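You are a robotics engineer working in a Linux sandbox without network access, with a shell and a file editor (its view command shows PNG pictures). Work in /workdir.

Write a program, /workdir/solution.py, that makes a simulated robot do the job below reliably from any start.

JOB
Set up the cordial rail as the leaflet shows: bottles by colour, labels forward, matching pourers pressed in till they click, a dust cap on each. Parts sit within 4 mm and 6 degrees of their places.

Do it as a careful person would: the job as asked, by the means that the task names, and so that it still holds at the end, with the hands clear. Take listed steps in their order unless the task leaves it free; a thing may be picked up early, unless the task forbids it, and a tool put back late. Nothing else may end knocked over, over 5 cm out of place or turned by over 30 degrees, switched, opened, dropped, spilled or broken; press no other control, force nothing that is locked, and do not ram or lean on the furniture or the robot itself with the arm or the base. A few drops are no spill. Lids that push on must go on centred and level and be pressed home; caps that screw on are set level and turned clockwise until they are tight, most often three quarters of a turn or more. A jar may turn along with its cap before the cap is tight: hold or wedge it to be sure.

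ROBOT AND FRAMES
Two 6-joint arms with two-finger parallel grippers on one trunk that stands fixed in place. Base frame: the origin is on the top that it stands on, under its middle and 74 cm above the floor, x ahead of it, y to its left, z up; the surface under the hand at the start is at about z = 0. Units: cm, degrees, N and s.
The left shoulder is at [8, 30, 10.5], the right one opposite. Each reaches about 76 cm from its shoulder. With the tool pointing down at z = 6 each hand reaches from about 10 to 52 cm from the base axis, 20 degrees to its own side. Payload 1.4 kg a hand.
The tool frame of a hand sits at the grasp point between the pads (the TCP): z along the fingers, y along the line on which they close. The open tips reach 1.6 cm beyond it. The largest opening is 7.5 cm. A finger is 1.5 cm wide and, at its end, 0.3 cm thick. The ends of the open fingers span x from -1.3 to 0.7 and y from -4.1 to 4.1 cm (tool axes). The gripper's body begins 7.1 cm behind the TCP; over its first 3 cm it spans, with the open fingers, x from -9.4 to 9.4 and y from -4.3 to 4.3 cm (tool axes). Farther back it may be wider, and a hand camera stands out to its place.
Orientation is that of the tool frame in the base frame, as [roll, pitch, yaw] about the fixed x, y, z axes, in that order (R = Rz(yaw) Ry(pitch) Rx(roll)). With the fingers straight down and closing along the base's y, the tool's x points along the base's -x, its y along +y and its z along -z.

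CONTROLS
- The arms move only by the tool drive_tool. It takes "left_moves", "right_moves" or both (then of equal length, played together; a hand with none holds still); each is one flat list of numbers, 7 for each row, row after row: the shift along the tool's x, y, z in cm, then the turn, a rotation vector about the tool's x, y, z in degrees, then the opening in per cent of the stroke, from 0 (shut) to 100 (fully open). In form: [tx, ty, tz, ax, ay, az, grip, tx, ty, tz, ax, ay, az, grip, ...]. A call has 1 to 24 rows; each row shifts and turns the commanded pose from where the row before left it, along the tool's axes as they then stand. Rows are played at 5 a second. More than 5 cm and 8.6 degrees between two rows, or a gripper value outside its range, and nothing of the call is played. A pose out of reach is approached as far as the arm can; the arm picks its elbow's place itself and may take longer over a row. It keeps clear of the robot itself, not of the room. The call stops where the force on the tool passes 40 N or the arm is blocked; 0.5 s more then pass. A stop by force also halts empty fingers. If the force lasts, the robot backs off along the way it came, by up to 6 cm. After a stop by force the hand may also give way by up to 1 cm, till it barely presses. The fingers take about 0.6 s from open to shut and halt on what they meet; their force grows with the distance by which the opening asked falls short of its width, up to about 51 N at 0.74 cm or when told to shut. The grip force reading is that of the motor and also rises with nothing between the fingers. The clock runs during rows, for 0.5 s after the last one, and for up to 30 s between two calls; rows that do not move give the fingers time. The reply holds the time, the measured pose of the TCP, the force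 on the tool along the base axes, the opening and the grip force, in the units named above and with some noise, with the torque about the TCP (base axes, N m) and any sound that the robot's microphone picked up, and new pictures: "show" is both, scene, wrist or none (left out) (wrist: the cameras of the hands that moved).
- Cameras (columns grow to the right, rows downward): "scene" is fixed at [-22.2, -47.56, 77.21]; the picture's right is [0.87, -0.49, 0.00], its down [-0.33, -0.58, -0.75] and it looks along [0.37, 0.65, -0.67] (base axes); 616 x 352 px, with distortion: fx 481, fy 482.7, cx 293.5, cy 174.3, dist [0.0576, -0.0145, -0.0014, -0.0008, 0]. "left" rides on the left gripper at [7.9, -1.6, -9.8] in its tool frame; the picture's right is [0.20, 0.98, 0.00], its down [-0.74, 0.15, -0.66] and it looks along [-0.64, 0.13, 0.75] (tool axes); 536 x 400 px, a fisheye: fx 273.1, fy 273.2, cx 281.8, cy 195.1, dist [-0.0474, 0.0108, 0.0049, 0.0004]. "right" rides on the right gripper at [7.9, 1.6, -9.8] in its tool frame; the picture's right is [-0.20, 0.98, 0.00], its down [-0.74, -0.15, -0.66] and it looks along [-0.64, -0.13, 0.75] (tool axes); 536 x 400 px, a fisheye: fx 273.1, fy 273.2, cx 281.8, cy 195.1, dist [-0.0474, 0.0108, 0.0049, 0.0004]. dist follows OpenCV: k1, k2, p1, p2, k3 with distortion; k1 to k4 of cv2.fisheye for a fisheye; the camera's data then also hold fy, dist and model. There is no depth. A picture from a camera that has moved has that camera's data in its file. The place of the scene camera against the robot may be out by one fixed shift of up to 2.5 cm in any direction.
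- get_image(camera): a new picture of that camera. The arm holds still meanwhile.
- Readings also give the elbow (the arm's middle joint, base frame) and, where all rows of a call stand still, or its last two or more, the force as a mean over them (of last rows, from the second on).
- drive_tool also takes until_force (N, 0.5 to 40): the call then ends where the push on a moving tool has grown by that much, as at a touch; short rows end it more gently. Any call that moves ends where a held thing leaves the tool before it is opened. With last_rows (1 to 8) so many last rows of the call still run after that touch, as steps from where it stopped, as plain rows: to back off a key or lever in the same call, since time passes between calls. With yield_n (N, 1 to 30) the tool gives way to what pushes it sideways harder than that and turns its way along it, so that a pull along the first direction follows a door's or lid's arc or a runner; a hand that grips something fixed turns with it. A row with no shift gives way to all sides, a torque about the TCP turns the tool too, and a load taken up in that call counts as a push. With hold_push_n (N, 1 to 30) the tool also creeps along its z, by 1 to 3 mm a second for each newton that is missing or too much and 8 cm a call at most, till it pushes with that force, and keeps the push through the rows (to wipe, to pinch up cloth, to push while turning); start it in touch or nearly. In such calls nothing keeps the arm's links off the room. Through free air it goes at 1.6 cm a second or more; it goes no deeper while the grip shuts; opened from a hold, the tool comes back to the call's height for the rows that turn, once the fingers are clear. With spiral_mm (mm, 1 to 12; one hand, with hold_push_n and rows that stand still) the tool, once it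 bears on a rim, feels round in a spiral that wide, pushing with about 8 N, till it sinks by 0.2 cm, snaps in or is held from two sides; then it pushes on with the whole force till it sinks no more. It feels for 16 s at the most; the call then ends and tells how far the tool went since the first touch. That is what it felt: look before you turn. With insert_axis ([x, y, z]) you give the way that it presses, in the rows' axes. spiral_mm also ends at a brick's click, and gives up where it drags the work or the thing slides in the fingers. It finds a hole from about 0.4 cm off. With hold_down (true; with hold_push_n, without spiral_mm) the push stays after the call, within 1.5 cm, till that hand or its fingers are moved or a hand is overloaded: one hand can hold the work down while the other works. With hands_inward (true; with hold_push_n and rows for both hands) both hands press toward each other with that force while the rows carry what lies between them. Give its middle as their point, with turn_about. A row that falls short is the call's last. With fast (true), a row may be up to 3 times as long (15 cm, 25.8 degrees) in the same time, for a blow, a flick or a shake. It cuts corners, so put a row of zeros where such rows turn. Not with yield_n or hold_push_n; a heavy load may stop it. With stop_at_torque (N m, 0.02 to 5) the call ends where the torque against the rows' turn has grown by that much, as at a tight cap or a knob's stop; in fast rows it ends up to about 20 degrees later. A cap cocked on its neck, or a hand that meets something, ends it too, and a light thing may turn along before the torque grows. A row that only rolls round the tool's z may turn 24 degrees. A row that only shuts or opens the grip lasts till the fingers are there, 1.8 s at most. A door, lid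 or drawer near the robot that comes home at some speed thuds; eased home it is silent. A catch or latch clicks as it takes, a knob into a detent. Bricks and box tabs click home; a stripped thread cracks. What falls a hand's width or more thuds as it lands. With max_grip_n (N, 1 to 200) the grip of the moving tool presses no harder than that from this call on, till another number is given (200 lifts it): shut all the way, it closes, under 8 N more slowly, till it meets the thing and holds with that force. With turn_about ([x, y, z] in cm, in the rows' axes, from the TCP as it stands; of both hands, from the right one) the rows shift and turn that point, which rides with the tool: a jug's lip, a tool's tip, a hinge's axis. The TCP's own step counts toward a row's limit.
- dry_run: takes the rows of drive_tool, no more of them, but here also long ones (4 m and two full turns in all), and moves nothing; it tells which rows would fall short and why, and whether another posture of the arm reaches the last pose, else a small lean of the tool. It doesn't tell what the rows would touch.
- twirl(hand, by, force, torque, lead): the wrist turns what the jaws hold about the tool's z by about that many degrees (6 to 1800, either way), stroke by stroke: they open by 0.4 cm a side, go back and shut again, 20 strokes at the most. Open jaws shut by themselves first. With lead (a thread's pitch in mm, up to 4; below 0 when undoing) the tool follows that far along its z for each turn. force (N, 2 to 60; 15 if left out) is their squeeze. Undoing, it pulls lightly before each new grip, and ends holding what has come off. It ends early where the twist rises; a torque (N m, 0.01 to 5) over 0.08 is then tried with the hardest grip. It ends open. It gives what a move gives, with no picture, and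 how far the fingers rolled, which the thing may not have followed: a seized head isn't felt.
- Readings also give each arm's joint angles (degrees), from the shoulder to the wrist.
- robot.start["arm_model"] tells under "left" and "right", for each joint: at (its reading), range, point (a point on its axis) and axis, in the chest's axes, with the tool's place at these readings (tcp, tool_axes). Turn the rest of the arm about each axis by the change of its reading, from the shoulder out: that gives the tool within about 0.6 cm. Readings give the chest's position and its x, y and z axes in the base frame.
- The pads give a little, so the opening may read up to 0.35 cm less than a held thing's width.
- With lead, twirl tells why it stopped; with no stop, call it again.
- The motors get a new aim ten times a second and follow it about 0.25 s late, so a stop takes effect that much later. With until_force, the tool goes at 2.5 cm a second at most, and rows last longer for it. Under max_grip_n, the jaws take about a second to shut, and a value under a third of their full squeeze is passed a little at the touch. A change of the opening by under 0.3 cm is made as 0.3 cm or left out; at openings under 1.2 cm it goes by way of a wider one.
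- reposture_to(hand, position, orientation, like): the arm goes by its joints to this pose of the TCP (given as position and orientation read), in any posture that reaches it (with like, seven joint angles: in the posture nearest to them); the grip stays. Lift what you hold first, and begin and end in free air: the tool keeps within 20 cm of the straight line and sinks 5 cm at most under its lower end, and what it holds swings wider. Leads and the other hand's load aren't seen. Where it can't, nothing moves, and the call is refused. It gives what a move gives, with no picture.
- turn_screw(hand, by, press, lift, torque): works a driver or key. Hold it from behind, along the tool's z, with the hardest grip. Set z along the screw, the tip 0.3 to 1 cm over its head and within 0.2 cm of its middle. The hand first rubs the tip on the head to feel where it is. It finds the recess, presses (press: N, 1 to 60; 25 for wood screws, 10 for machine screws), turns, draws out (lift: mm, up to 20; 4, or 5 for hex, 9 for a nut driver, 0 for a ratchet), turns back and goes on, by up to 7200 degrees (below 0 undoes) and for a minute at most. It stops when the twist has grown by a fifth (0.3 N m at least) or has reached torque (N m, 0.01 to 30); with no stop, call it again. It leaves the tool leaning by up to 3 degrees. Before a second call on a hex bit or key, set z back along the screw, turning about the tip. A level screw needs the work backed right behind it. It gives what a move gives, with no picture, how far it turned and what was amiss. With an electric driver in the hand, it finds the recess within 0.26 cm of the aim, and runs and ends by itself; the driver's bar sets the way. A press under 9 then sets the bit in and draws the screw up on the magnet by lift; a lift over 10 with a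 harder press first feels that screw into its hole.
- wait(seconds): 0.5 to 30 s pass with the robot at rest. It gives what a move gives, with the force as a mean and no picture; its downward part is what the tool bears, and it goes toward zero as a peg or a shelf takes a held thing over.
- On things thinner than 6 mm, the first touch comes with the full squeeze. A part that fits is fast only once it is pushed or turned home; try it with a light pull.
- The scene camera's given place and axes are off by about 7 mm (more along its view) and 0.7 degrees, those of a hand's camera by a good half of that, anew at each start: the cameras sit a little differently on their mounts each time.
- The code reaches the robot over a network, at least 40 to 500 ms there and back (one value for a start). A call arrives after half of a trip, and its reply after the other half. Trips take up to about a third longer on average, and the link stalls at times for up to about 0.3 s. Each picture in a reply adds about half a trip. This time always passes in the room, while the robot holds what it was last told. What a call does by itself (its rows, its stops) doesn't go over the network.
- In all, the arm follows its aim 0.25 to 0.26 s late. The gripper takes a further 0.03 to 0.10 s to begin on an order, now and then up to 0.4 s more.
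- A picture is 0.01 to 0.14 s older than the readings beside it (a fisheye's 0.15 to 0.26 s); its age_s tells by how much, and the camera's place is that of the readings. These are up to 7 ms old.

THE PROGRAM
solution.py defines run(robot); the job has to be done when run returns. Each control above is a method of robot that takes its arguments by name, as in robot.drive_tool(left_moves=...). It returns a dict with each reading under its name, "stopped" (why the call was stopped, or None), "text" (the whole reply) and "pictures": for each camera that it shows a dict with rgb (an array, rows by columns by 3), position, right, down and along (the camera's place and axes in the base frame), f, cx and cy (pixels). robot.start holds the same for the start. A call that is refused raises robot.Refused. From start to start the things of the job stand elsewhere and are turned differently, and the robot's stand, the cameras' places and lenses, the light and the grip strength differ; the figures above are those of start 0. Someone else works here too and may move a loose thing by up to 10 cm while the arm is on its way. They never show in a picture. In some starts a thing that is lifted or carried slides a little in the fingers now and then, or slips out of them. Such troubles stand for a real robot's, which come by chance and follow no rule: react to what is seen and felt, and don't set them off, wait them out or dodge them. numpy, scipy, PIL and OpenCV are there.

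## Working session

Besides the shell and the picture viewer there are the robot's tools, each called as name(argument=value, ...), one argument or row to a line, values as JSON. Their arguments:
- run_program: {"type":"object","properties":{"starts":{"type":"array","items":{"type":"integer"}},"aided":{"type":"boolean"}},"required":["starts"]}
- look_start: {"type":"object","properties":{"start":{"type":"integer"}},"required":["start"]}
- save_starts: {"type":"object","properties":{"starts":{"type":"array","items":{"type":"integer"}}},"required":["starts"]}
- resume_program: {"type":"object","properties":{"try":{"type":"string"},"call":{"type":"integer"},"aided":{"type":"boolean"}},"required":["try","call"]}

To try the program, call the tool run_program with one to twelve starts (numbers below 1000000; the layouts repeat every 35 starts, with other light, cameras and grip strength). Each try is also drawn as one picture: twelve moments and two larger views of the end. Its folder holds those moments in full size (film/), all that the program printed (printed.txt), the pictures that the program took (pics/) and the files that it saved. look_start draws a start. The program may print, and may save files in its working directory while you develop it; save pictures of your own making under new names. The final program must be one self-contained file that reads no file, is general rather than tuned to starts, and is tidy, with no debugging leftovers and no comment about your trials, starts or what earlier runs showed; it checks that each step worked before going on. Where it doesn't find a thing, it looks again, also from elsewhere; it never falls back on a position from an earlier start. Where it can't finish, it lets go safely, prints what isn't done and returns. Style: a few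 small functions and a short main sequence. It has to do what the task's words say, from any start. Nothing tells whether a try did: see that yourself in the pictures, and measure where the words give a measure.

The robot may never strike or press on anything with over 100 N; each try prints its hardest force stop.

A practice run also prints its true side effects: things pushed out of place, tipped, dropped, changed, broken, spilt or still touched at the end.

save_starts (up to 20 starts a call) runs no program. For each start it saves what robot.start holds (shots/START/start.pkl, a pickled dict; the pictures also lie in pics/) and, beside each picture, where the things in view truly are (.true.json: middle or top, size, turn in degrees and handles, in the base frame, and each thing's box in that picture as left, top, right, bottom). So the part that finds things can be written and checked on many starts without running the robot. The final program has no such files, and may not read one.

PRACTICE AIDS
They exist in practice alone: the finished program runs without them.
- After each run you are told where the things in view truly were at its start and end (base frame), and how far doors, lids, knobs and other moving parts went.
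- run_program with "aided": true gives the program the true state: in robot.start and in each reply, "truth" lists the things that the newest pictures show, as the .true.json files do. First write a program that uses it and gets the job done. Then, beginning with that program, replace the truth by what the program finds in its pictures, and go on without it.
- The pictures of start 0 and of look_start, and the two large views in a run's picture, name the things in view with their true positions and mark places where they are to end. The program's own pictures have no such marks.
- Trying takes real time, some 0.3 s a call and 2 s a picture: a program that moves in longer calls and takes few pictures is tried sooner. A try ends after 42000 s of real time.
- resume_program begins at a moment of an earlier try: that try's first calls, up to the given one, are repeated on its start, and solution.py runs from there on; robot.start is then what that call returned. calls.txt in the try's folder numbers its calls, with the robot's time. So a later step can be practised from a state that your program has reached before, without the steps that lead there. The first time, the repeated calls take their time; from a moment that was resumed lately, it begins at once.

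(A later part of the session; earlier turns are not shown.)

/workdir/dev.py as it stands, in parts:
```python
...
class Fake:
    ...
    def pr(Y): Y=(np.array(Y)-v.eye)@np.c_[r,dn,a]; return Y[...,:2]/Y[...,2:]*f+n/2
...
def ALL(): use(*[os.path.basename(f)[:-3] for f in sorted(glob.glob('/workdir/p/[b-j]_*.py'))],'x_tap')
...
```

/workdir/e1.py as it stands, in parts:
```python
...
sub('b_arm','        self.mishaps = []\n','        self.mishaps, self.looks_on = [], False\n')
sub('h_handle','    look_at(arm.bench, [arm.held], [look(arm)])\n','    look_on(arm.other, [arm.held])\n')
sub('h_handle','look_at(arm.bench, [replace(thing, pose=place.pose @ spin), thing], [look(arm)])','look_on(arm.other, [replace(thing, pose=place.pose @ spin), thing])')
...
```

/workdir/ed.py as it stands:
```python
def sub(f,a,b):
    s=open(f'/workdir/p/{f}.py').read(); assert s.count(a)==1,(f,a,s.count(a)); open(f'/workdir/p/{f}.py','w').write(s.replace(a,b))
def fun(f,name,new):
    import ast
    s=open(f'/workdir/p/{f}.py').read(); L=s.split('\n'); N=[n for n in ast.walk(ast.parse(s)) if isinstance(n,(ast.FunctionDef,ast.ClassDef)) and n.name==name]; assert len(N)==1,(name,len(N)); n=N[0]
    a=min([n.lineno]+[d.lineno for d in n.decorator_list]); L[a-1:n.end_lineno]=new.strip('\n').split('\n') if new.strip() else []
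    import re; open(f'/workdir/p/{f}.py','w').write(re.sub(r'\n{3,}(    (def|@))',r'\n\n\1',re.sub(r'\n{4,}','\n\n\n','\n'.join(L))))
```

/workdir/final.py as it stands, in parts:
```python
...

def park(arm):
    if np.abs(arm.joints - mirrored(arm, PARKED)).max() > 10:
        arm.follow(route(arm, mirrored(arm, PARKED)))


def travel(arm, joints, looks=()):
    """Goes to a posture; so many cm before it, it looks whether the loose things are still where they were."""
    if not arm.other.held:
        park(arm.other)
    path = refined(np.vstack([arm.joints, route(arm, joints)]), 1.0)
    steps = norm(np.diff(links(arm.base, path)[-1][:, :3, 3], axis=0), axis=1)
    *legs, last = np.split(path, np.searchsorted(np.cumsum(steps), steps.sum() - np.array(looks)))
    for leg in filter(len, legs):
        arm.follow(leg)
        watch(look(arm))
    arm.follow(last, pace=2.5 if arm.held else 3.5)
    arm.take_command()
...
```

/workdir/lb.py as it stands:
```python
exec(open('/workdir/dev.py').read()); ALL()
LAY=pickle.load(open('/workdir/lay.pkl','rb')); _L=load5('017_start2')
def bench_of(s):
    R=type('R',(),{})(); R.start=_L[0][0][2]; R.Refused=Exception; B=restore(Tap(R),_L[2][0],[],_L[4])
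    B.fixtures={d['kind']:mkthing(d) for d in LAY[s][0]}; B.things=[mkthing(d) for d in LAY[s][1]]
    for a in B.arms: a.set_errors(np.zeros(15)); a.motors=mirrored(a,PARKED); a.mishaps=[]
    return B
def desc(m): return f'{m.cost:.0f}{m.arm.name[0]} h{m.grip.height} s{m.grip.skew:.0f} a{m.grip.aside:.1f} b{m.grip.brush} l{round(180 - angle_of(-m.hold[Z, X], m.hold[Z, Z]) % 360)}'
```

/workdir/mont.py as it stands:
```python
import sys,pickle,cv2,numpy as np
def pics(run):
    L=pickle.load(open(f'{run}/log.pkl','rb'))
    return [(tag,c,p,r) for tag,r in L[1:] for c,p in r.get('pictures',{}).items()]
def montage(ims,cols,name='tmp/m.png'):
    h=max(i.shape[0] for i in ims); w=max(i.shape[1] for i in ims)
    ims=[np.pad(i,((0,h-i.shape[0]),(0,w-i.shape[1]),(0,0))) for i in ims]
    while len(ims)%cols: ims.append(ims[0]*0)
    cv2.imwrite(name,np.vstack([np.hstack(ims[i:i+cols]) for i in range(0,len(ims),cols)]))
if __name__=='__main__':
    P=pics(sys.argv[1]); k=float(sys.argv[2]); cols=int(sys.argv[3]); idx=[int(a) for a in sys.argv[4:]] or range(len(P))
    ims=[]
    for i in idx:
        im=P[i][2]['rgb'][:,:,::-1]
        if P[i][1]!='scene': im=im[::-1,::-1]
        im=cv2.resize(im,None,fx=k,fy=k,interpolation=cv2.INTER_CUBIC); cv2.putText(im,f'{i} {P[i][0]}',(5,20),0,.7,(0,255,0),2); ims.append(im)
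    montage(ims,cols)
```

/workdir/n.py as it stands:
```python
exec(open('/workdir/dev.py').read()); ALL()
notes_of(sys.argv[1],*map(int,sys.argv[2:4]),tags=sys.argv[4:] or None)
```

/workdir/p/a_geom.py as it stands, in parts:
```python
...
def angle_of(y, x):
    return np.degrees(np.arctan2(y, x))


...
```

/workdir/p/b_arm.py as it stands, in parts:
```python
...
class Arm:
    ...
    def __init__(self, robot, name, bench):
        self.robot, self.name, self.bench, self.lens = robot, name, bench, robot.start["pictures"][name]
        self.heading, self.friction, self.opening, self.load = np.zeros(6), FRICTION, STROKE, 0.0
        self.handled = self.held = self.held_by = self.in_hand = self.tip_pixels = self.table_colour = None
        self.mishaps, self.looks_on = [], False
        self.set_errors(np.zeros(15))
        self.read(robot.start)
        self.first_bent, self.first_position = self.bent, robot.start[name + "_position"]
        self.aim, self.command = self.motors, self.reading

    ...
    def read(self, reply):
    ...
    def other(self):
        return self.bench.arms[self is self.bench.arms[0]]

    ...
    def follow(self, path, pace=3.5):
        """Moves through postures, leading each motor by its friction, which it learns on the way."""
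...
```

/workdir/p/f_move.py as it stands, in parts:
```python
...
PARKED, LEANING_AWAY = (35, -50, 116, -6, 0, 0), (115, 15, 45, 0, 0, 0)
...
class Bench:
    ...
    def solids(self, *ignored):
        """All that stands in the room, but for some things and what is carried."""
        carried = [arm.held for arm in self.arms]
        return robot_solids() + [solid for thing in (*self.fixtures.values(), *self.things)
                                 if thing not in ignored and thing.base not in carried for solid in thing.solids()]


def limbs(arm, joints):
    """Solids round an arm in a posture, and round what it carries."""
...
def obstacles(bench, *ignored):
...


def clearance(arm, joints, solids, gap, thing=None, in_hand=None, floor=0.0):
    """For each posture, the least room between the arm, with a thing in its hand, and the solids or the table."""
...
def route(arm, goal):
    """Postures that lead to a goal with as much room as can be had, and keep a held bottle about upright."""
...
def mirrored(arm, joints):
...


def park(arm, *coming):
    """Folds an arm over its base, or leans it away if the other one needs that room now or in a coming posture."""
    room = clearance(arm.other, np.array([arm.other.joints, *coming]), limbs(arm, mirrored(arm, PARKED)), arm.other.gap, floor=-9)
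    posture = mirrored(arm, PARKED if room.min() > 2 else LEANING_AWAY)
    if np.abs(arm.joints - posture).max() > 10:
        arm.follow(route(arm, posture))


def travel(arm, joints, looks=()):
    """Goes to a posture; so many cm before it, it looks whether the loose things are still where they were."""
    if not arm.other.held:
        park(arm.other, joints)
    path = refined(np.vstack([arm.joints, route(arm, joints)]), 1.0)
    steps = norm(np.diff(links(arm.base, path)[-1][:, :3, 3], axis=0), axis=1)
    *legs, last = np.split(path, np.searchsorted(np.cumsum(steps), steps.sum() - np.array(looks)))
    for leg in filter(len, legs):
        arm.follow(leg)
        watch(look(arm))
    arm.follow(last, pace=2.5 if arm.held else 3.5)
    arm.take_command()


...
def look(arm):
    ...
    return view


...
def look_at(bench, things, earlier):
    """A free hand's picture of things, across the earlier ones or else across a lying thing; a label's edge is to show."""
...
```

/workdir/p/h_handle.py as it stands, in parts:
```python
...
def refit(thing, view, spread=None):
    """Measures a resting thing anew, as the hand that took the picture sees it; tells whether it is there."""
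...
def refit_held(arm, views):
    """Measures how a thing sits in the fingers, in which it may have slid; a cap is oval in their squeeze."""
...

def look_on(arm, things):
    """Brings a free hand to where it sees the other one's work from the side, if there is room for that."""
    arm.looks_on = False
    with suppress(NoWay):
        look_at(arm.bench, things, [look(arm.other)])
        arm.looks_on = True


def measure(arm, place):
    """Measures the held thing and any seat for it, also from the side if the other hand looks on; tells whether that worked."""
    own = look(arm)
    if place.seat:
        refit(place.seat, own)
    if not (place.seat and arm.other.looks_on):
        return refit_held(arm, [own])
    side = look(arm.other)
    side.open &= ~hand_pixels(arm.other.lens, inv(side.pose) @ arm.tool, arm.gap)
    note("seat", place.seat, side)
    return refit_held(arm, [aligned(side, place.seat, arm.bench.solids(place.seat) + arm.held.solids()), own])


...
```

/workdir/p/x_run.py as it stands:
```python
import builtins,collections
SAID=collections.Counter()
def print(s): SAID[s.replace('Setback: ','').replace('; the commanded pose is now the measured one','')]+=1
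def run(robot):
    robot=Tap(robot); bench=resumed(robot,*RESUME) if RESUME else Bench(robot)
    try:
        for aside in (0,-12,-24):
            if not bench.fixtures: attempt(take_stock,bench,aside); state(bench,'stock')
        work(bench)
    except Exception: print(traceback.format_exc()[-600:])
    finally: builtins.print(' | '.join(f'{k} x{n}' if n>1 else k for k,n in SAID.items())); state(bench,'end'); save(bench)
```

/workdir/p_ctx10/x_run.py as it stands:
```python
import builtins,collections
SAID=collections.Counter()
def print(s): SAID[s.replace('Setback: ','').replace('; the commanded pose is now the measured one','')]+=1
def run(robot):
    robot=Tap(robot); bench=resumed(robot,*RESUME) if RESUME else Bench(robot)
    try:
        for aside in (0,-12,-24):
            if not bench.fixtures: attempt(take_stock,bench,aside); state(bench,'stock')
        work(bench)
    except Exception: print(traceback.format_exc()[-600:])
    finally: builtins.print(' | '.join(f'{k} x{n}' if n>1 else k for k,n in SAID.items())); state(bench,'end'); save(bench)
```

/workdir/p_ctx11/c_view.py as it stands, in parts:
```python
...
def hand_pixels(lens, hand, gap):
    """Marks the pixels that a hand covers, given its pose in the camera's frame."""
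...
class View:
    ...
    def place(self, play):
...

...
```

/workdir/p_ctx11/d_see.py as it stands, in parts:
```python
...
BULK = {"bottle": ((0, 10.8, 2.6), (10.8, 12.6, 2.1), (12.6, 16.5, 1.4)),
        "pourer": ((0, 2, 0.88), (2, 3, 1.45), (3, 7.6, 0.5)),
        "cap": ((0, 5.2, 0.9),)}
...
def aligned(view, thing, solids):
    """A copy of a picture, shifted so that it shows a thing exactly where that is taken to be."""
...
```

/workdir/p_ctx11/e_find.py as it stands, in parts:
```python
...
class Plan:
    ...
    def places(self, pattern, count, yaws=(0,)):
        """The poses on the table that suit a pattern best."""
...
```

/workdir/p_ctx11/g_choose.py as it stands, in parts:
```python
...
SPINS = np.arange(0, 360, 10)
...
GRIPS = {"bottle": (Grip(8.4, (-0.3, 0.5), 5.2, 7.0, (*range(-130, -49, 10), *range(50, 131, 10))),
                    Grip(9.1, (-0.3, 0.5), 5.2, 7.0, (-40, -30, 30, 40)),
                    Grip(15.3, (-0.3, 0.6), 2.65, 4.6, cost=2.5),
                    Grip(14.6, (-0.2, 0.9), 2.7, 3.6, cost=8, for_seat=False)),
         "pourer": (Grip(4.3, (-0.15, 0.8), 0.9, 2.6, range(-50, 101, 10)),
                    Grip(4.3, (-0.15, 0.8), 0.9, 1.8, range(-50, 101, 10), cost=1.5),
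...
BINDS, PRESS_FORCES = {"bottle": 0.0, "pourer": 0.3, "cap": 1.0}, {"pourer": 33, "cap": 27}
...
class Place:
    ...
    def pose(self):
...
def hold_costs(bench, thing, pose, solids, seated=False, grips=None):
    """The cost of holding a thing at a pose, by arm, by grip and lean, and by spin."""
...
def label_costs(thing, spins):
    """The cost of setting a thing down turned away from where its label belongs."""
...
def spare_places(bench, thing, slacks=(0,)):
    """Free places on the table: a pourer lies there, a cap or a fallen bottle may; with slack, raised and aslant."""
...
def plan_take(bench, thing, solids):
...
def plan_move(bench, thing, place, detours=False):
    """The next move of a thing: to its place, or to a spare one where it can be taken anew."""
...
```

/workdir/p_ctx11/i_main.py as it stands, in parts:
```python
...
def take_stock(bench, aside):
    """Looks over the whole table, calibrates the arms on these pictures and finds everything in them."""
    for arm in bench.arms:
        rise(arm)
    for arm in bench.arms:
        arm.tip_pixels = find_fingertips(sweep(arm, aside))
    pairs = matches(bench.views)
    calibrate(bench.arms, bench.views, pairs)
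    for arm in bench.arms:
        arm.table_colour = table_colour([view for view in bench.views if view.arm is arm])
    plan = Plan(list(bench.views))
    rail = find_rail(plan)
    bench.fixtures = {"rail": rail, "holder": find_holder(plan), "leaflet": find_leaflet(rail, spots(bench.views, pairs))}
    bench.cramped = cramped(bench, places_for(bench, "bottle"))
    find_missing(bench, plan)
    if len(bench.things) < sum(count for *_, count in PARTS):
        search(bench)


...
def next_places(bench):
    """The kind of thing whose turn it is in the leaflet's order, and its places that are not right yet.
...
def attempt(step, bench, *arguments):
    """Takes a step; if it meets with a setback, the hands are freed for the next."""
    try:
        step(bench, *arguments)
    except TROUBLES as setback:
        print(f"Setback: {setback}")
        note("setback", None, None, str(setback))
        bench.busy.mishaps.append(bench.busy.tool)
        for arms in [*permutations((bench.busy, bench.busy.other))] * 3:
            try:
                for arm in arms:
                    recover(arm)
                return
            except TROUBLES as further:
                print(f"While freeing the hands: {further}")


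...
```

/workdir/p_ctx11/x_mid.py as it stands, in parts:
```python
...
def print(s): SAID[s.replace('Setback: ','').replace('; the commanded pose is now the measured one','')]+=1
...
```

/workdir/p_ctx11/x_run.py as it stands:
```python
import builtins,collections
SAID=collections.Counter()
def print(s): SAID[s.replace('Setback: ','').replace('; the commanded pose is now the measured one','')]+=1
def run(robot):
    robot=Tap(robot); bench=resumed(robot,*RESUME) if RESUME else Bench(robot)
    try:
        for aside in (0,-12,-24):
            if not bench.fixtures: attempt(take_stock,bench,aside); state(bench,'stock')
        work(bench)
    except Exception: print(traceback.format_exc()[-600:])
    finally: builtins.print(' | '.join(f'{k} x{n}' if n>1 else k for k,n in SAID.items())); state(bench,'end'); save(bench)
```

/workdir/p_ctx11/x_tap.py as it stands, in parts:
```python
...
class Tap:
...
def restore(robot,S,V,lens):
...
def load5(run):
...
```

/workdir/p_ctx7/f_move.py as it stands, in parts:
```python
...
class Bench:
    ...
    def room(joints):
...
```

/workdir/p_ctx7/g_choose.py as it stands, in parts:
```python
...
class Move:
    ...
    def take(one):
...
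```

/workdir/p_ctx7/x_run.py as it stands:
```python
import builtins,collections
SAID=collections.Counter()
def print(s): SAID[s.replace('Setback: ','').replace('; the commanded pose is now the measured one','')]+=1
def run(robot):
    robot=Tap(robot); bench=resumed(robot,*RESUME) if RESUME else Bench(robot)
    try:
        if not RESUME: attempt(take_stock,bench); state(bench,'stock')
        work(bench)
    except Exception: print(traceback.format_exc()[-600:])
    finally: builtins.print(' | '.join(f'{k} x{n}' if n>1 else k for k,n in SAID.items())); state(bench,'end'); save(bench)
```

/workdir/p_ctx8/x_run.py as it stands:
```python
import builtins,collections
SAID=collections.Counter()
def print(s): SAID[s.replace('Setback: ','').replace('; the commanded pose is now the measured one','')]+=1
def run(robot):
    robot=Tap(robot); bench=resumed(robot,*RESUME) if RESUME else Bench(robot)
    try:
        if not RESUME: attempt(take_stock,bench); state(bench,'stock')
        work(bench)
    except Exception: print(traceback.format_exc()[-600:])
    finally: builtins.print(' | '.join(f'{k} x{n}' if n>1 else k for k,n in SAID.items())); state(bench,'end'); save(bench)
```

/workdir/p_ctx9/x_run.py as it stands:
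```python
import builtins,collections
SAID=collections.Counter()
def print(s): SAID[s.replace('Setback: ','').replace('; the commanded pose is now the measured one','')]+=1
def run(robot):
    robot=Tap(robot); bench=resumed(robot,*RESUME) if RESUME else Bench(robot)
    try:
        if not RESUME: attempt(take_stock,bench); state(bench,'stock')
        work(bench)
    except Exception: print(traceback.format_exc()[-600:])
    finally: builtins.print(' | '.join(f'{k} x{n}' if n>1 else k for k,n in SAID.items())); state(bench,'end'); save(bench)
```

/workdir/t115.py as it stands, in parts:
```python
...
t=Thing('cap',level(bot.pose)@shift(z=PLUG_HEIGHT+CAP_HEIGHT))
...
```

```bash
cd /workdir && export OMP_NUM_THREADS=1; cat > e2.py <<'E'
from ed import *
fun('h_handle','measure','''
def measure(arm, place):
    """Measures the held thing and any seat for it, also from the side if the other hand looks on; tells whether that worked."""
    if not place.seat:
        return refit_held(arm, [look(arm)])
    sides, own = [look(arm.other)] if arm.other.looks_on else [], look(arm)
    for side in sides:
        side.open &= ~hand_pixels(arm.other.lens, inv(side.pose) @ arm.tool, arm.gap)
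    refit(place.seat, own)
    return refit_held(arm, [aligned(side, place.seat, arm.bench.solids(place.seat) + arm.held.solids()) for side in sides] + [own])
''')
sub('f_move','PARKED if room.min() > 2 else','PARKED if room.min() > 0.5 else')
sub('i_main','''        bench.busy.mishaps.append(bench.busy.tool)
''','''        for arm in bench.arms:
            if arm.held or arm is bench.busy:
                arm.mishaps.append(arm.tool)
''')
E
python3 e2.py; (cat p/x_run.py; echo "def look_on(arm,things): arm.looks_on=False") > p/x_own.py; X=x_own ./mk.sh
```

```text
(no output)
```

run_program(
  starts=[455,457,458,523],
  aided=true,
)

```text
start 455: the program ran to its end; ended at 5242 s after 2615 calls; force stops 0; side effects: none; picture: runs/049_start455/film.png
truly, at the start (base frame, cm): cherry cordial bottle middle [23.0, 60.1, 8.3], turned 82.0 degrees; black dust cap middle [6.5, 14.3, 2.6], turned 86.0 degrees; lemon cordial bottle middle [7.3, 50.7, 8.3], turned -171.0 degrees; black dust cap middle [15.3, -11.4, 3.4], turned 71.0 degrees; mint cordial bottle middle [8.7, 59.5, 8.3], turned -173.0 degrees; black dust cap middle [1.1, 16.3, 2.6], turned 75.0 degrees; violet cordial bottle middle [30.8, 54.1, 8.3], turned 99.0 degrees; black dust cap middle [9.2, -12.3, 3.4], turned -91.0 degrees; red pourer middle [20.4, -6.6, 4.8], turned -91.0 degrees; yellow pourer middle [26.6, 0.5, 1.5], turned 69.0 degrees; green pourer middle [20.2, -12.6, 4.8], turned -91.0 degrees; purple pourer middle [36.1, -7.1, 1.5], turned 75.0 degrees; leaflet middle [45.2, 20.3, 13.3], turned -84.0 degrees; pourer holder middle [17.8, -9.5, 1.5], turned -91.0 degrees
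truly, at the end (base frame, cm): cherry cordial bottle middle [20.8, 37.6, 8.8], turned -91.0 degrees; black dust cap middle [20.9, 20.6, 20.8], turned 28.0 degrees; lemon cordial bottle middle [20.9, 29.2, 8.8], turned -90.0 degrees; black dust cap middle [21.0, 12.4, 20.8], turned 127.0 degrees; mint cordial bottle middle [20.9, 20.6, 8.8], turned -90.0 degrees; black dust cap middle [20.9, 29.2, 20.8], turned 113.0 degrees; violet cordial bottle middle [21.0, 12.3, 8.8], turned -90.0 degrees; black dust cap middle [20.9, 37.7, 20.8], turned 18.0 degrees; red pourer middle [20.8, 37.6, 18.8], turned 4.0 degrees; yellow pourer middle [20.9, 29.2, 18.8], turned 83.0 degrees; green pourer middle [20.9, 20.6, 18.8], turned -105.0 degrees; purple pourer middle [21.0, 12.3, 18.8], turned -88.0 degrees
the yellow pourer is not where it was | a pose is out of reach | the cap cannot be set down as it is held | The rail is set up.

start 457: the program ran to its end; ended at 2658 s after 1302 calls; force stops 0; side effects: none; picture: runs/049_start457/film.png
truly, at the start (base frame, cm): cherry cordial bottle middle [47.6, 41.9, 8.3], turned 17.0 degrees; black dust cap middle [23.9, -22.4, 3.4], turned -92.0 degrees; lemon cordial bottle middle [22.6, 11.3, 8.3], turned -112.0 degrees; black dust cap middle [43.7, -36.0, 2.6], turned 9.0 degrees; mint cordial bottle middle [19.7, 35.7, 8.3], turned -81.0 degrees; black dust cap middle [20.3, -21.8, 3.4], turned -80.0 degrees; violet cordial bottle middle [34.2, 34.7, 8.3], turned 32.0 degrees; black dust cap middle [20.3, -35.1, 2.6], turned 85.0 degrees; red pourer middle [29.9, -22.6, 4.8], turned -92.0 degrees; yellow pourer middle [36.1, -16.6, 1.5], turned -135.0 degrees; green pourer middle [32.7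, -33.6, 1.5], turned -12.0 degrees; purple pourer middle [42.1, -26.8, 1.5], turned -18.0 degrees; pourer holder middle [27.3, -25.5, 1.5], turned -92.0 degrees; leaflet middle [60.1, -1.5, 13.3], turned -84.0 degrees
truly, at the end (base frame, cm): cherry cordial bottle middle [35.8, 17.5, 8.8], turned -93.0 degrees; black dust cap middle [36.0, 9.3, 20.8], turned -105.0 degrees; lemon cordial bottle middle [36.1, 9.2, 8.8], turned -88.0 degrees; black dust cap middle [36.0, 0.7, 20.8], turned 29.0 degrees; mint cordial bottle middle [36.1, 0.7, 8.8], turned -88.0 degrees; violet cordial bottle middle [36.0, -7.6, 8.8], turned -92.0 degrees; black dust cap middle [35.9, -7.7, 20.8], turned -157.0 degrees; yellow pourer middle [36.1, 9.2, 18.8], turned 178.0 degrees; green pourer middle [36.1, 0.7, 18.8], turned -152.0 degrees; purple pourer middle [36.0, -7.6, 18.8], turned -150.0 degrees
The rail is set up.

start 458: the program ran to its end; ended at 2868 s after 1432 calls; force stops 0; side effects: none; picture: runs/049_start458/film.png
truly, at the start (base frame, cm): cherry cordial bottle middle [69.2, 36.3, 8.3], turned -7.0 degrees; black dust cap middle [24.2, 3.0, 2.6], turned -157.0 degrees; lemon cordial bottle middle [53.7, 36.1, 8.3], turned -14.0 degrees; black dust cap middle [8.0, -7.7, 2.6], turned -5.0 degrees; mint cordial bottle middle [59.2, 51.0, 8.3], turned -21.0 degrees; black dust cap middle [23.2, 9.9, 2.6], turned 161.0 degrees; violet cordial bottle middle [63.5, 20.3, 8.3], turned -25.0 degrees; red pourer middle [26.5, -1.5, 1.5], turned -54.0 degrees; yellow pourer middle [33.2, -15.5, 1.5], turned -115.0 degrees; green pourer middle [19.4, -10.0, 4.8], turned -137.0 degrees; purple pourer middle [27.0, -19.1, 1.5], turned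 37.0 degrees; pourer holder middle [19.8, -6.1, 1.5], turned -137.0 degrees; leaflet middle [64.6, 0.3, 13.3], turned -136.0 degrees
truly, at the end (base frame, cm): cherry cordial bottle middle [51.8, 22.4, 8.8], turned -134.0 degrees; black dust cap middle [34.1, 4.4, 20.9], turned -37.0 degrees; lemon cordial bottle middle [46.0, 16.4, 8.8], turned -138.0 degrees; black dust cap middle [40.1, 10.2, 20.8], turned 86.0 degrees; mint cordial bottle middle [40.1, 10.3, 8.8], turned -134.0 degrees; black dust cap middle [45.8, 16.5, 20.9], turned -142.0 degrees; violet cordial bottle middle [34.3, 4.4, 8.8], turned -133.0 degrees; black dust cap middle [51.8, 22.5, 20.8], turned -77.0 degrees; red pourer middle [51.8, 22.4, 18.8], turned 173.0 degrees; yellow pourer middle [46.0, 16.4, 18.8], turned -102.0 degrees; green pourer middle [40.1, 10.3, 18.8], turned -55.0 degrees; purple pourer middle [34.3, 4.4, 18.8], turned -122.0 degrees
the yellow pourer cannot be set down as it is held | While freeing the hands: stopped in row 24 (left hand): the held thing left the tool | stopped in row 24 (left hand): the held thing left the tool | The rail is set up.

start 523: the program ran to its end; ended at 6384 s after 3282 calls; force stops 0; side effects: none; picture: runs/049_start523/film.png
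truly, at the start (base frame, cm): cherry cordial bottle middle [17.7, 5.2, 8.3], turned 23.0 degrees; black dust cap middle [5.6, -49.3, 3.4], turned -79.0 degrees; lemon cordial bottle middle [-13.2, -8.0, 8.3], turned -153.0 degrees; black dust cap middle [0.7, -68.6, 2.6], turned -34.0 degrees; mint cordial bottle middle [-3.8, 9.8, 8.3], turned -60.0 degrees; black dust cap middle [-0.3, -49.4, 3.4], turned -73.0 degrees; violet cordial bottle middle [20.9, -4.7, 8.3], turned -156.0 degrees; black dust cap middle [4.0, -55.7, 3.4], turned -2.0 degrees; red pourer middle [11.5, -48.2, 4.8], turned -79.0 degrees; yellow pourer middle [24.4, -49.1, 1.5], turned -180.0 degrees; green pourer middle [12.6, -54.1, 4.8], turned -79.0 degrees; purple pourer middle [18.3, -67.5, 1.5], turned -61.0 degrees; leaflet middle [42.5, -16.1, 13.3], turned -91.0 degrees; pourer holder middle [9.6, -51.6, 1.5], turned -79.0 degrees
truly, at the end (base frame, cm): cherry cordial bottle middle [15.8, -12.5, 8.8], turned -91.0 degrees; black dust cap middle [16.0, -37.3, 20.8], turned -139.0 degrees; lemon cordial bottle middle [15.8, -20.6, 8.8], turned -93.0 degrees; black dust cap middle [15.7, -20.5, 20.9], turned 166.0 degrees; mint cordial bottle middle [16.2, -29.0, 8.8], turned -90.0 degrees; black dust cap middle [15.8, -12.4, 20.8], turned 129.0 degrees; violet cordial bottle middle [16.0, -37.4, 8.8], turned -90.0 degrees; black dust cap middle [16.2, -28.9, 20.8], turned -25.0 degrees; red pourer middle [15.8, -12.5, 18.8], turned 4.0 degrees; yellow pourer middle [15.8, -20.6, 18.8], turned 175.0 degrees; green pourer middle [16.2, -29.0, 18.8], turned -124.0 degrees; purple pourer middle [16.0, -37.4, 18.8], turned 87.0 degrees
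the right arm finds no free way x2 | stopped in row 14 (right hand): the held thing left the tool | the cap had to be searched for | the cap is not where it was | stopped in row 10 (left hand): the held thing left the tool | the cap is no longer where it was | a pose is out of reach | the cap does not go in | The rail is set up.
```

```bash
cd /workdir && export OMP_NUM_THREADS=1; cat > t131.py <<'E'
exec(open('/workdir/dev.py').read()); ALL()
import collections
for run in sys.argv[1:]:
    log,notes,S,V,lens=load5(run); C=collections.defaultdict(list); mv=collections.Counter(); pr=collections.Counter(); sb=0
    for c,tag,d,vi,a in notes:
        if tag=='down' and (d['pose'][2,3]>8 or d['kind']=='bottle'):
            off=a[0]; ok=off[2]<BINDS[d['kind']]+.9 and norm(off[:2])<.7 and d['pose'][2,2]>.97; C[d['kind']].append('+' if ok else 'x')
        if tag=='move': mv[d['kind']]+=1
        if tag=='press': pr[d['kind']]+=1
        sb+=tag=='setback'
    print(run,int(run[9:])%35,len(log),*[f"{k[0]}:{''.join(C[k])} m{mv[k]} p{pr[k]}" for k in BULK],'setbacks',sb,sep='\t')
E
python3 t131.py $(ls runs | grep -E "^(041|042|043|048|049)")
```

```text
Traceback (most recent call last):
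  File "/workdir/t131.py", line 4, in <module>
    log,notes,S,V,lens=load5(run); C=collections.defaultdict(list); mv=collections.Counter(); pr=collections.Counter(); sb=0
                       ~~~~~^^^^^
  File "p/x_tap.py", line 50, in load5
    L=pickle.load(open(f'/workdir/runs/{run}/log.pkl','rb'))
                  ~~~~^^^^^^^^^^^^^^^^^^^^^^^^^^^^^^^^^^^^^
FileNotFoundError: [Errno 2] No such file or directory: '/workdir/runs/041_start330/log.pkl'
```

```bash
cd /workdir && export OMP_NUM_THREADS=1; python3 t131.py $(ls runs/04[0-9]*/log.pkl | cut -d/ -f2)
```

```text
043_start335	20	1592	b:+++++++ m7 p0	p:++++ m6 p4	c:++++ m4 p4	setbacks	1
043_start336	21	1672	b:++++++++ m8 p0	p:++++ m6 p4	c:++++ m4 p4	setbacks	1
043_start337	22	1277	b:+++++ m5 p0	p:++++ m5 p4	c:++x++ m4 p4	setbacks	0
043_start338	23	1372	b:++++++ m6 p0	p:++++ m5 p4	c:++++ m5 p4	setbacks	1
043_start339	24	1541	b:++++++ m6 p0	p:++++ m5 p4	c:++++ m6 p4	setbacks	2
043_start340	25	1396	b:++++ m4 p0	p:++++ m6 p4	c:++++ m4 p4	setbacks	1
043_start341	26	1544	b:++++++ m6 p0	p:++++ m5 p4	c:++++ m5 p4	setbacks	3
043_start342	27	1478	b:++++++ m6 p0	p:++++ m4 p4	c:+++x+ m5 p4	setbacks	1
043_start418	33	2375	b:+++++++++++ m11 p0	p:++++ m7 p4	c:++x++ m12 p4	setbacks	11
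046_start1015	0	2387	b:+++++++ m8 p0	p:++++ m4 p4	c:+++ m11 p3	setbacks	17
047_start1015	0	2680	b:xx+xxxxxx+xxxxxx++++xxxxx++xxxxxx+xxxxxx+xxxxxx+ m15 p0	p: m2 p0	c:++ m4 p2	setbacks	22
048_start350	0	2565	b:++++++++ m10 p0	p:++++ m18 p3	c:++++ m7 p4	setbacks	16
048_start352	2	1418	b:+++++ m5 p0	p:++++ m5 p4	c:++++ m4 p4	setbacks	0
048_start358	8	1412	b:+++++ m6 p0	p:++++ m5 p4	c:++++ m4 p4	setbacks	1
048_start359	9	1657	b:++++++++ m9 p0	p:++++ m4 p4	c:++++ m6 p4	setbacks	2
048_start360	10	1285	b:+++++ m5 p0	p:++++ m4 p4	c:++++ m4 p4	setbacks	0
048_start385	0	2248	b:++++++++ m9 p0	p:++++ m5 p4	c:++++ m13 p4	setbacks	10
048_start420	0	2754	b:+++++++++xx+ m12 p0	p:++++ m4 p4	c:+++ m18 p3	setbacks	11
048_start453	33	2756	b:+++++++++++++++++++++ m21 p0	p:+++ m6 p3	c:+++ m8 p3	setbacks	18
048_start488	33	2624	b:++++++x++++ m12 p0	p:++++ m8 p4	c:++++ m12 p4	setbacks	5
049_start455	0	2616	b:+++xx++++++++xx+xx+ m14 p0	p:+++xx+ m6 p4	c:+++xxxxxx+ m11 p4	setbacks	3
049_start457	2	1303	b:++++x+ m5 p0	p:++x++ m5 p4	c:++++ m4 p4	setbacks	0
049_start458	3	1433	b:++++++ m6 p0	p:++x++ m5 p4	c:++++ m5 p4	setbacks	2
049_start523	33	3283	b:++++++++xx+++ m14 p0	p:++++ m9 p4	c:x+xxx+x+xx++xxxxxx+ m18 p4	setbacks	9
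```

```bash
cd /workdir && export OMP_NUM_THREADS=1; cat > e3.py <<'E'
from ed import *
sub('b_arm','        self.mishaps, self.looks_on = [], False\n','        self.mishaps, self.looks_on, self.leans_away = [], False, False\n')
fun('f_move','park','''
def park(arm):
    posture = mirrored(arm, LEANING_AWAY if arm.leans_away else PARKED)
    if np.abs(arm.joints - posture).max() > 10:
        arm.follow(route(arm, posture))


def make_room(arm, coming):
    """Parks an arm, leaning away if the other one's coming posture needs that; it changes over only while that is far off."""
    now, then = clearance(arm.other, np.array([arm.other.joints, coming]), limbs(arm, mirrored(arm, PARKED)), arm.other.gap, floor=-9)
    if arm.leans_away != (then < 1) and (now > 6 or not arm.other.held):
        if now < 6:
            park(arm.other)
        arm.leans_away = then < 1
    park(arm)
''')
sub('f_move','        park(arm.other, joints)\n','        make_room(arm.other, joints)\n')
fun('h_handle','look_on','''
def look_on(arm, things):
    """Brings a free hand to where it sees the other one's work from the side, if there is room for that."""
    arm.looks_on = False
    if not arm.leans_away:
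        with suppress(NoWay):
            look_at(arm.bench, things, [look(arm.other)])
            arm.looks_on = True
''')
E
python3 e3.py
python3 n.py 049_start523 0 9999 move setback | cut -c1-110; python3 n.py 049_start455 0 9999 move setback | cut -c1-110
```

```text
80 move purple bottle 12.05 left h15.3/s0/a0.0/b0 70 True
152 move purple bottle 16.10 left h15.3/s0/a0.0/b0 80 True
224 move purple bottle 20.14 left h15.3/s0/a0.0/b0 80 True
297 move purple bottle 23.98 left h15.3/s0/a0.0/b0 80 True
370 move purple bottle 27.16 left h15.3/s0/a0.0/b0 80 True
437 move purple bottle 10.62 left h15.3/s0/a0.0/b0 80 True
497 move purple pourer 16.60 right h4.3/s0/a0.0/b0 100 False
545 move purple pourer 5.37 left h4.3/s0/a0.0/b0 80 True
590 setback  the right arm finds no free way
655 move cap 0.41 right h3.7/s0/a0.0/b0 20 False
698 move cap 26.48 right h4.2/s0/a0.0/b0 -50 False
717 setback  stopped in row 14 (right hand): the held thing left the tool; the commanded pose is now the measu
737 move cap 1.12 right h3.7/s0/a0.0/b0 20 False
791 move cap 0.75 right h3.7/s0/a0.0/b0 20 False
842 move cap 29.08 left h4.2/s0/a0.0/b0 50 False
897 move cap 8.55 left h3.7/s0/a0.0/b0 90 True
1073 setback  the cap had to be searched for
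1083 move cap 35.50 right h4.2/s0/a0.0/b0 -50 False
1089 setback  the cap is not where it was
1108 move cap 20.93 right h3.7/s0/a0.0/b0 90 False
1160 move cap 7.76 left h3.7/s0/a0.0/b0 100 True
1318 move cap 23.70 left h3.7/s0/a0.0/b0 -50 False
1372 move cap 9.26 left h3.7/s0/a0.0/b0 90 True
1506 move red bottle 1.96 right h9.1/s0/a0.0/b0 30 True
1580 move green bottle 10.33 left h9.1/s0/a0.0/b0 30 False
1640 move green bottle 6.33 left h15.3/s0/a0.0/b0 60 True
1743 setback  the right arm finds no free way
1746 move green bottle 8.57 left h8.4/s0/a0.0/b0 70 True
1798 move green bottle 8.65 left h8.4/s0/a0.0/b0 70 True
1850 move yellow bottle 10.79 right h9.1/s0/a0.0/b0 30 False
1909 move yellow bottle 5.05 left h15.3/s0/a0.0/b0 50 True
1925 setback  stopped in row 10 (left hand): the held thing left the tool; the commanded pose is now the measu
1943 move yellow bottle 5.66 left h15.3/s0/a0.0/b0 50 True
2014 move red pourer 5.97 right h4.3/s0/a0.0/b0 40 True
2020 setback  the cap is no longer where it was
2040 move green pourer 15.22 right h4.3/s0/a0.0/b0 -50 False
2089 move green pourer 6.80 left h4.3/s0/a0.0/b0 70 True
2118 setback  a pose is out of reach
2147 move green pourer 6.54 left h4.3/s0/a0.0/b0 80 True
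2248 move red pourer 5.98 right h4.3/s0/a0.0/b0 40 True
2366 move yellow pourer 14.53 right h2.5/s0/a0.0/b0 -70 False
2410 move yellow pourer 6.57 left h4.3/s0/a0.0/b0 70 True
2538 move cap 5.17 left h3.7/s0/a0.0/b0 50 True
2693 move cap 7.75 right h1.3/s0/a-0.5/b0 -120 False
2743 move cap 19.65 left h3.7/s0/a0.0/b0 -90 False
2797 move cap 8.11 left h3.7/s0/a0.0/b0 70 True
2910 move cap 30.03 right h1.3/s0/a0.5/b0.7 -90 False
2964 move cap 7.08 left h3.7/s0/a0.0/b0 70 True
3089 setback  the cap does not go in
3125 move cap 10.25 left h3.7/s0/a0.0/b0 70 True
80 move yellow bottle 9.23 left h9.1/s0/a0.0/b0 30 True
144 move yellow bottle 12.42 right h8.4/s0/a0.0/b0 50 False
203 move yellow bottle 3.06 right h8.4/s0/a0.0/b0 60 True
268 move red bottle 9.82 left h9.1/s0/a0.0/b0 30 True
385 move red bottle 16.03 left h15.3/s0/a0.0/b0 30 True
447 move red bottle 20.40 left h15.3/s0/a0.0/b0 30 True
508 move red bottle 23.67 left h15.3/s0/a0.0/b0 30 True
568 move red bottle 26.64 left h15.3/s0/a0.0/b0 30 True
631 move red bottle 8.50 left h15.3/s0/a0.0/b0 30 True
691 move purple bottle 4.00 left h9.1/s0/a0.0/b0 30 True
766 move purple bottle 0.68 right h9.1/s0/a0.0/b0 40 True
821 move green bottle 10.18 left h9.1/s0/a0.0/b0 30 True
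878 move green bottle 8.39 right h15.3/s0/a0.0/b0 60 True
997 move green bottle 4.54 right h15.3/s0/a0.0/b0 50 True
1101 move red pourer 5.55 left h4.3/s0/a0.0/b0 40 True
1209 move yellow pourer 6.31 right h4.3/s0/a0.0/b0 90 True
1220 setback  the yellow pourer is not where it was
1236 move green pourer 4.75 right h4.3/s0/a0.0/b0 50 True
1346 move purple pourer 7.46 right h4.3/s0/a0.0/b0 90 True
1453 move yellow pourer 18.54 right h4.3/s0/a0.0/b0 100 False
1493 move yellow pourer 7.05 right h4.3/s0/a0.0/b0 70 True
1645 move cap 13.32 left h3.7/s0/a0.0/b0 40 True
1699 setback  a pose is out of reach
1764 move cap 4.30 right h3.7/s0/a0.0/b0 50 True
1890 move cap 4.76 right h3.7/s0/a0.0/b0 40 True
2014 move cap 1.94 right h3.7/s0/a0.0/b0 50 False
2077 move cap 0.36 right h3.7/s0/a0.0/b0 30 False
2115 move cap 0.36 right h3.7/s0/a0.0/b0 30 False
2158 move cap 0.36 right h3.7/s0/a0.0/b0 30 False
2200 move cap 0.36 right h3.7/s0/a0.0/b0 30 False
2245 move cap 67.97 right h4.2/s0/a0.0/b0 60 False
2298 move cap 11.47 right h3.7/s0/a0.0/b0 80 True
2365 setback  the cap cannot be set down as it is held
2403 move cap 20.99 right h4.2/s0/a0.0/b0 90 True
```

```bash
cd /workdir && export OMP_NUM_THREADS=1; cat > t132.py <<'E'
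exec(open('/workdir/lb.py').read())
def at_state(run,c,cache={}):
    if run not in cache: cache[run]=load5(run)
    log,notes,S,V,lens=cache[run]; s=[s for s in S if s['call']<=c][-1]; R=type('R',(),{})(); R.start=log[0][2]; R.Refused=Exception
    return restore(Tap(R),s,[],lens)
if __name__=='__main__':
  for run,c in (('049_start455',2077),('049_start455',2014),('049_start523',655),('049_start523',791)):
    B=at_state(run,c); kind,places=next_places(B); place=places[0]
    thing=min([t for t in B.things if t.kind==kind and not t.place],key=lambda t:plan_take(B,t,obstacles(B,t)).cost)
    solids=obstacles(B,thing); take,give=hold_costs(B,thing,thing.pose,solids),hold_costs(B,thing,place.pose,solids,seated=True)
    onward=(give[...,None,:]+label_costs(thing,SPINS-SPINS[:,None])).min(-1)
    rows=[(g.height,l) for g in GRIPS[kind] for l in g.leans]
    print(run,c,thing.middle,thing.upright,'give',[(a,rows[i],round(give[a,i].min())) for a in (0,1) for i in range(len(rows)) if give[a,i].min()<30])
    out=[]; t0=time.time()
    for n,sp in enumerate(spare_places(B,thing)):
        if n>=300: break
        rest=hold_costs(B,thing,sp.pose,solids); s=take+rest; i=np.unravel_index(s.argmin(),s.shape)
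        out.append((s.min()+(rest+onward).min()+sp.cost,take[i],rest[i],(rest+onward).min(),sp.cost,i[0],*rows[i[1]],*sp.pose[:2,3],angle_of(sp.pose[1,2],sp.pose[0,2]),n))
    out=np.array(out); print(len(out),round(time.time()-t0),np.isfinite(out[:,0]).sum()); print(out[out[:,0].argsort()[:6]].round(1))
E
timeout 570 python3 t132.py
```

```text
049_start455 2077 [ 39.21 -10.09   2.68] True give [(1, (3.7, 70), 8), (1, (3.7, 80), 8), (1, (4.2, 70), 9), (1, (4.2, 80), 8), (1, (4.2, 90), 17), (1, (4.2, 100), 17)]
223 28 13
[[  27.9    3.3    9.5   11.2    4.     1.     4.2   50.    44.7  -11.   -89.8  104. ]
 [  28.     3.3    9.4   11.2    4.1    1.     4.2   50.    39.5   -8.5  -75.3  128. ]
 [  28.     3.3    9.3   11.1    4.2    1.     4.2   50.    40.7  -14.3  -83.6   14. ]
 [  29.     3.3   10.    11.5    4.2    1.     4.2   50.    39.5  -14.3  -68.4  159. ]
 [  29.4    3.3    9.4   11.1    5.5    1.     4.2   50.    40.2  -21.7 -105.    59. ]
 [  30.     3.3    9.5   11.     6.1    1.     4.2   50.    34.6  -22.4  -80.4  156. ]]
049_start455 2014 [ 0.48 16.27  2.38] True give [(1, (3.7, 70), 5), (1, (3.7, 80), 8), (1, (4.2, 70), 6), (1, (4.2, 80), 8), (1, (4.2, 90), 17), (1, (4.2, 100), 14)]
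242 29 0
[[   inf    4.5    2.1    inf    4.4    0.     4.2   10.    35.8   54.6    0.     0. ]
 [   inf    5.1    2.5    inf    6.1    1.     4.2   40.    33.3  -22.3    0.     1. ]
 [   inf    inf    inf    inf    5.9    0.     3.7 -130.    44.3  -25.9  175.6    2. ]
 [   inf    2.4    1.1    inf    4.2    0.     3.7  -10.    11.6   61.     0.     3. ]
 [   inf   21.1   25.3    inf    4.3    0.     1.3  -40.    17.8   61.9 -166.7    4. ]
 [   inf    inf    inf    inf    4.2    0.     3.7 -130.    35.8   54.2   98.     5. ]]
049_start523 655 [  0.79 -68.72   2.62] True give [(0, (3.7, 80), 6), (0, (3.7, 90), 5), (0, (3.7, 100), 5), (0, (3.7, 110), 5), (0, (4.2, 80), 8), (0, (4.2, 90), 7), (0, (4.2, 100), 7), (0, (4.2, 110), 7)]
215 31 12
[[  20.7    2.4    6.2    7.6    4.5    1.     4.2  -50.    27.5   23.2  -88.5   74. ]
 [  20.7    2.4    6.2    7.6    4.5    1.     4.2  -50.    32.5   21.8  -96.   130. ]
 [  22.1    2.4    6.2    7.6    5.9    1.     4.2  -50.    22.7   26.9  -81.6  117. ]
 [  22.5    2.4    6.5    7.5    6.     1.     4.2  -50.    19.8   26.3  -64.3  143. ]
 [  23.1    2.4    6.1    9.2    5.4    1.     4.2  -50.    28.2   25.8 -141.1  142. ]
 [  31.7    6.5    8.2   11.5    5.5    1.     4.2   60.    19.3   17.3 -161.5   34. ]]
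049_start523 791 [24.51 -2.34  2.72] True give [(0, (3.7, 80), 9), (0, (3.7, 90), 5), (0, (3.7, 100), 5), (0, (3.7, 110), 8), (0, (4.2, 80), 11), (0, (4.2, 90), 7), (0, (4.2, 100), 7), (0, (4.2, 110), 10)]
158 22 0
[[   inf    inf    inf    7.6    5.6    0.     3.7 -130.    22.4   25.7  -84.8    0. ]
 [   inf    0.9    1.8    inf    6.3    1.     3.7   10.    11.2  -64.5    0.     1. ]
 [   inf    1.     0.6    inf    5.7    0.     3.7   20.    27.8   19.4    0.     2. ]
 [   inf    1.2    0.8    inf    4.6    0.     3.7   20.    40.3   20.6    0.     3. ]
 [   inf    1.     0.8    inf    4.4    0.     3.7   20.    38.9   19.2    0.     4. ]
 [   inf    inf    inf    inf    6.     0.     3.7 -130.    33.8  -60.8   48.5    5. ]]
```

```bash
cd /workdir && export OMP_NUM_THREADS=1; cat > t133.py <<'E'
__name__='x'; exec(open('/workdir/t132.py').read())
for run,c in (('049_start455',2077),('049_start455',2115),('049_start455',2158),('049_start455',2200),('049_start455',2245)):
    B=at_state(run,c); kind,places=next_places(B); place=places[0]; notes=load5(run)[1]
    thing=[t for t in B.things if t.kind==kind and not t.place][0]; p0=thing.middle
    thing.pose=[n for n in notes if n[0]==c and n[1]=='move'][0][2]['pose']; B.tries=[place]*9
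    take=hold_costs(B,thing,thing.pose,obstacles(B,thing)); rows=[(g.height,l) for g in GRIPS[kind] for l in g.leans]
    print(c,p0,thing.middle,thing.pose[:3,2],thing.moves,[desc(plan_move(B,thing,place,True)) for _ in range(3)],[(rows[i],round(take[1,i].min(),1)) for i in range(len(rows)) if rows[i][0]>3 and abs(rows[i][1]) in (50,60)])
E
timeout 570 python3 t133.py
```

```text
Traceback (most recent call last):
  File "/workdir/t133.py", line 1, in <module>
    __name__='x'; exec(open('/workdir/t132.py').read())
                  ~~~~^^^^^^^^^^^^^^^^^^^^^^^^^^^^^^^^^
  File "<string>", line 1, in <module>
  File "<string>", line 1, in <module>
  File "<string>", line 77, in ALL
  File "<string>", line 4, in use
  File "p/d_see.py", line 29, in <module>
    @dataclass(eq=False)
     ~~~~~~~~~^^^^^^^^^^
AttributeError: 'NoneType' object has no attribute '__dict__'. Did you mean: '__dir__'?
```

```bash
cd /workdir && export OMP_NUM_THREADS=1; sed -n 2,5p t132.py >> lb.py; sed -i "1s/.*/exec(open('\/workdir\/lb.py').read())/" t133.py; timeout 570 python3 t133.py
```

```text
2077 [ 39.21 -10.09   2.68] [ 39.35 -10.     2.54] [0. 0. 1.] 1 ['64r h4.2 s0 a0.0 b0.0 l-40', '58r h4.2 s0 a0.0 b0.0 l-40', '0r h3.7 s0 a0.0 b0.0 l30'] [((3.7, -60), np.float64(inf)), ((3.7, -50), np.float64(1.8)), ((3.7, 50), np.float64(0.8)), ((3.7, 60), np.float64(inf)), ((4.2, -60), np.float64(6.6)), ((4.2, -50), np.float64(2.4)), ((4.2, 50), np.float64(1.4)), ((4.2, 60), np.float64(5.5))]
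2115 [ 42.22 -14.55   2.59] [ 42.34 -14.39   2.5 ] [-0.  0.  1.] 2 ['0r h3.7 s0 a0.0 b0.0 l30', '0r h3.7 s0 a0.0 b0.0 l30', '0r h3.7 s0 a0.0 b0.0 l30'] [((3.7, -60), np.float64(inf)), ((3.7, -50), np.float64(1.8)), ((3.7, 50), np.float64(0.6)), ((3.7, 60), np.float64(inf)), ((4.2, -60), np.float64(7.1)), ((4.2, -50), np.float64(2.4)), ((4.2, 50), np.float64(1.3)), ((4.2, 60), np.float64(5.9))]
2158 [ 41.68 -13.95   2.61] [ 41.71 -13.79   2.47] [0. 0. 1.] 3 ['0r h3.7 s0 a0.0 b0.0 l30', '0r h3.7 s0 a0.0 b0.0 l30', '73l h4.2 s0 a0.0 b0.0 l-40'] [((3.7, -60), np.float64(inf)), ((3.7, -50), np.float64(1.8)), ((3.7, 50), np.float64(0.6)), ((3.7, 60), np.float64(inf)), ((4.2, -60), np.float64(7.6)), ((4.2, -50), np.float64(2.4)), ((4.2, 50), np.float64(1.3)), ((4.2, 60), np.float64(6.5))]
2200 [ 39.4  -11.49   2.62] [ 39.33 -11.34   2.47] [0. 0. 1.] 4 ['84l h4.2 s0 a0.0 b0.0 l-40', '0r h3.7 s0 a0.0 b0.0 l30', '0r h3.7 s0 a0.0 b0.0 l30'] [((3.7, -60), np.float64(inf)), ((3.7, -50), np.float64(1.9)), ((3.7, 50), np.float64(0.7)), ((3.7, 60), np.float64(inf)), ((4.2, -60), np.float64(7.7)), ((4.2, -50), np.float64(2.5)), ((4.2, 50), np.float64(1.4)), ((4.2, 60), np.float64(6.6))]
2245 [ 44.69 -14.91   2.6 ] [ 44.74 -14.74   2.51] [ 0. -0.  1.] 5 ['67r h4.2 s0 a0.0 b0.0 l60', '67r h4.2 s0 a0.0 b0.0 l60', '68r h4.2 s0 a0.0 b0.0 l60'] [((3.7, -60), np.float64(inf)), ((3.7, -50), np.float64(1.9)), ((3.7, 50), np.float64(0.6)), ((3.7, 60), np.float64(inf)), ((4.2, -60), np.float64(7.0)), ((4.2, -50), np.float64(2.5)), ((4.2, 50), np.float64(1.2)), ((4.2, 60), np.float64(5.7))]
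```

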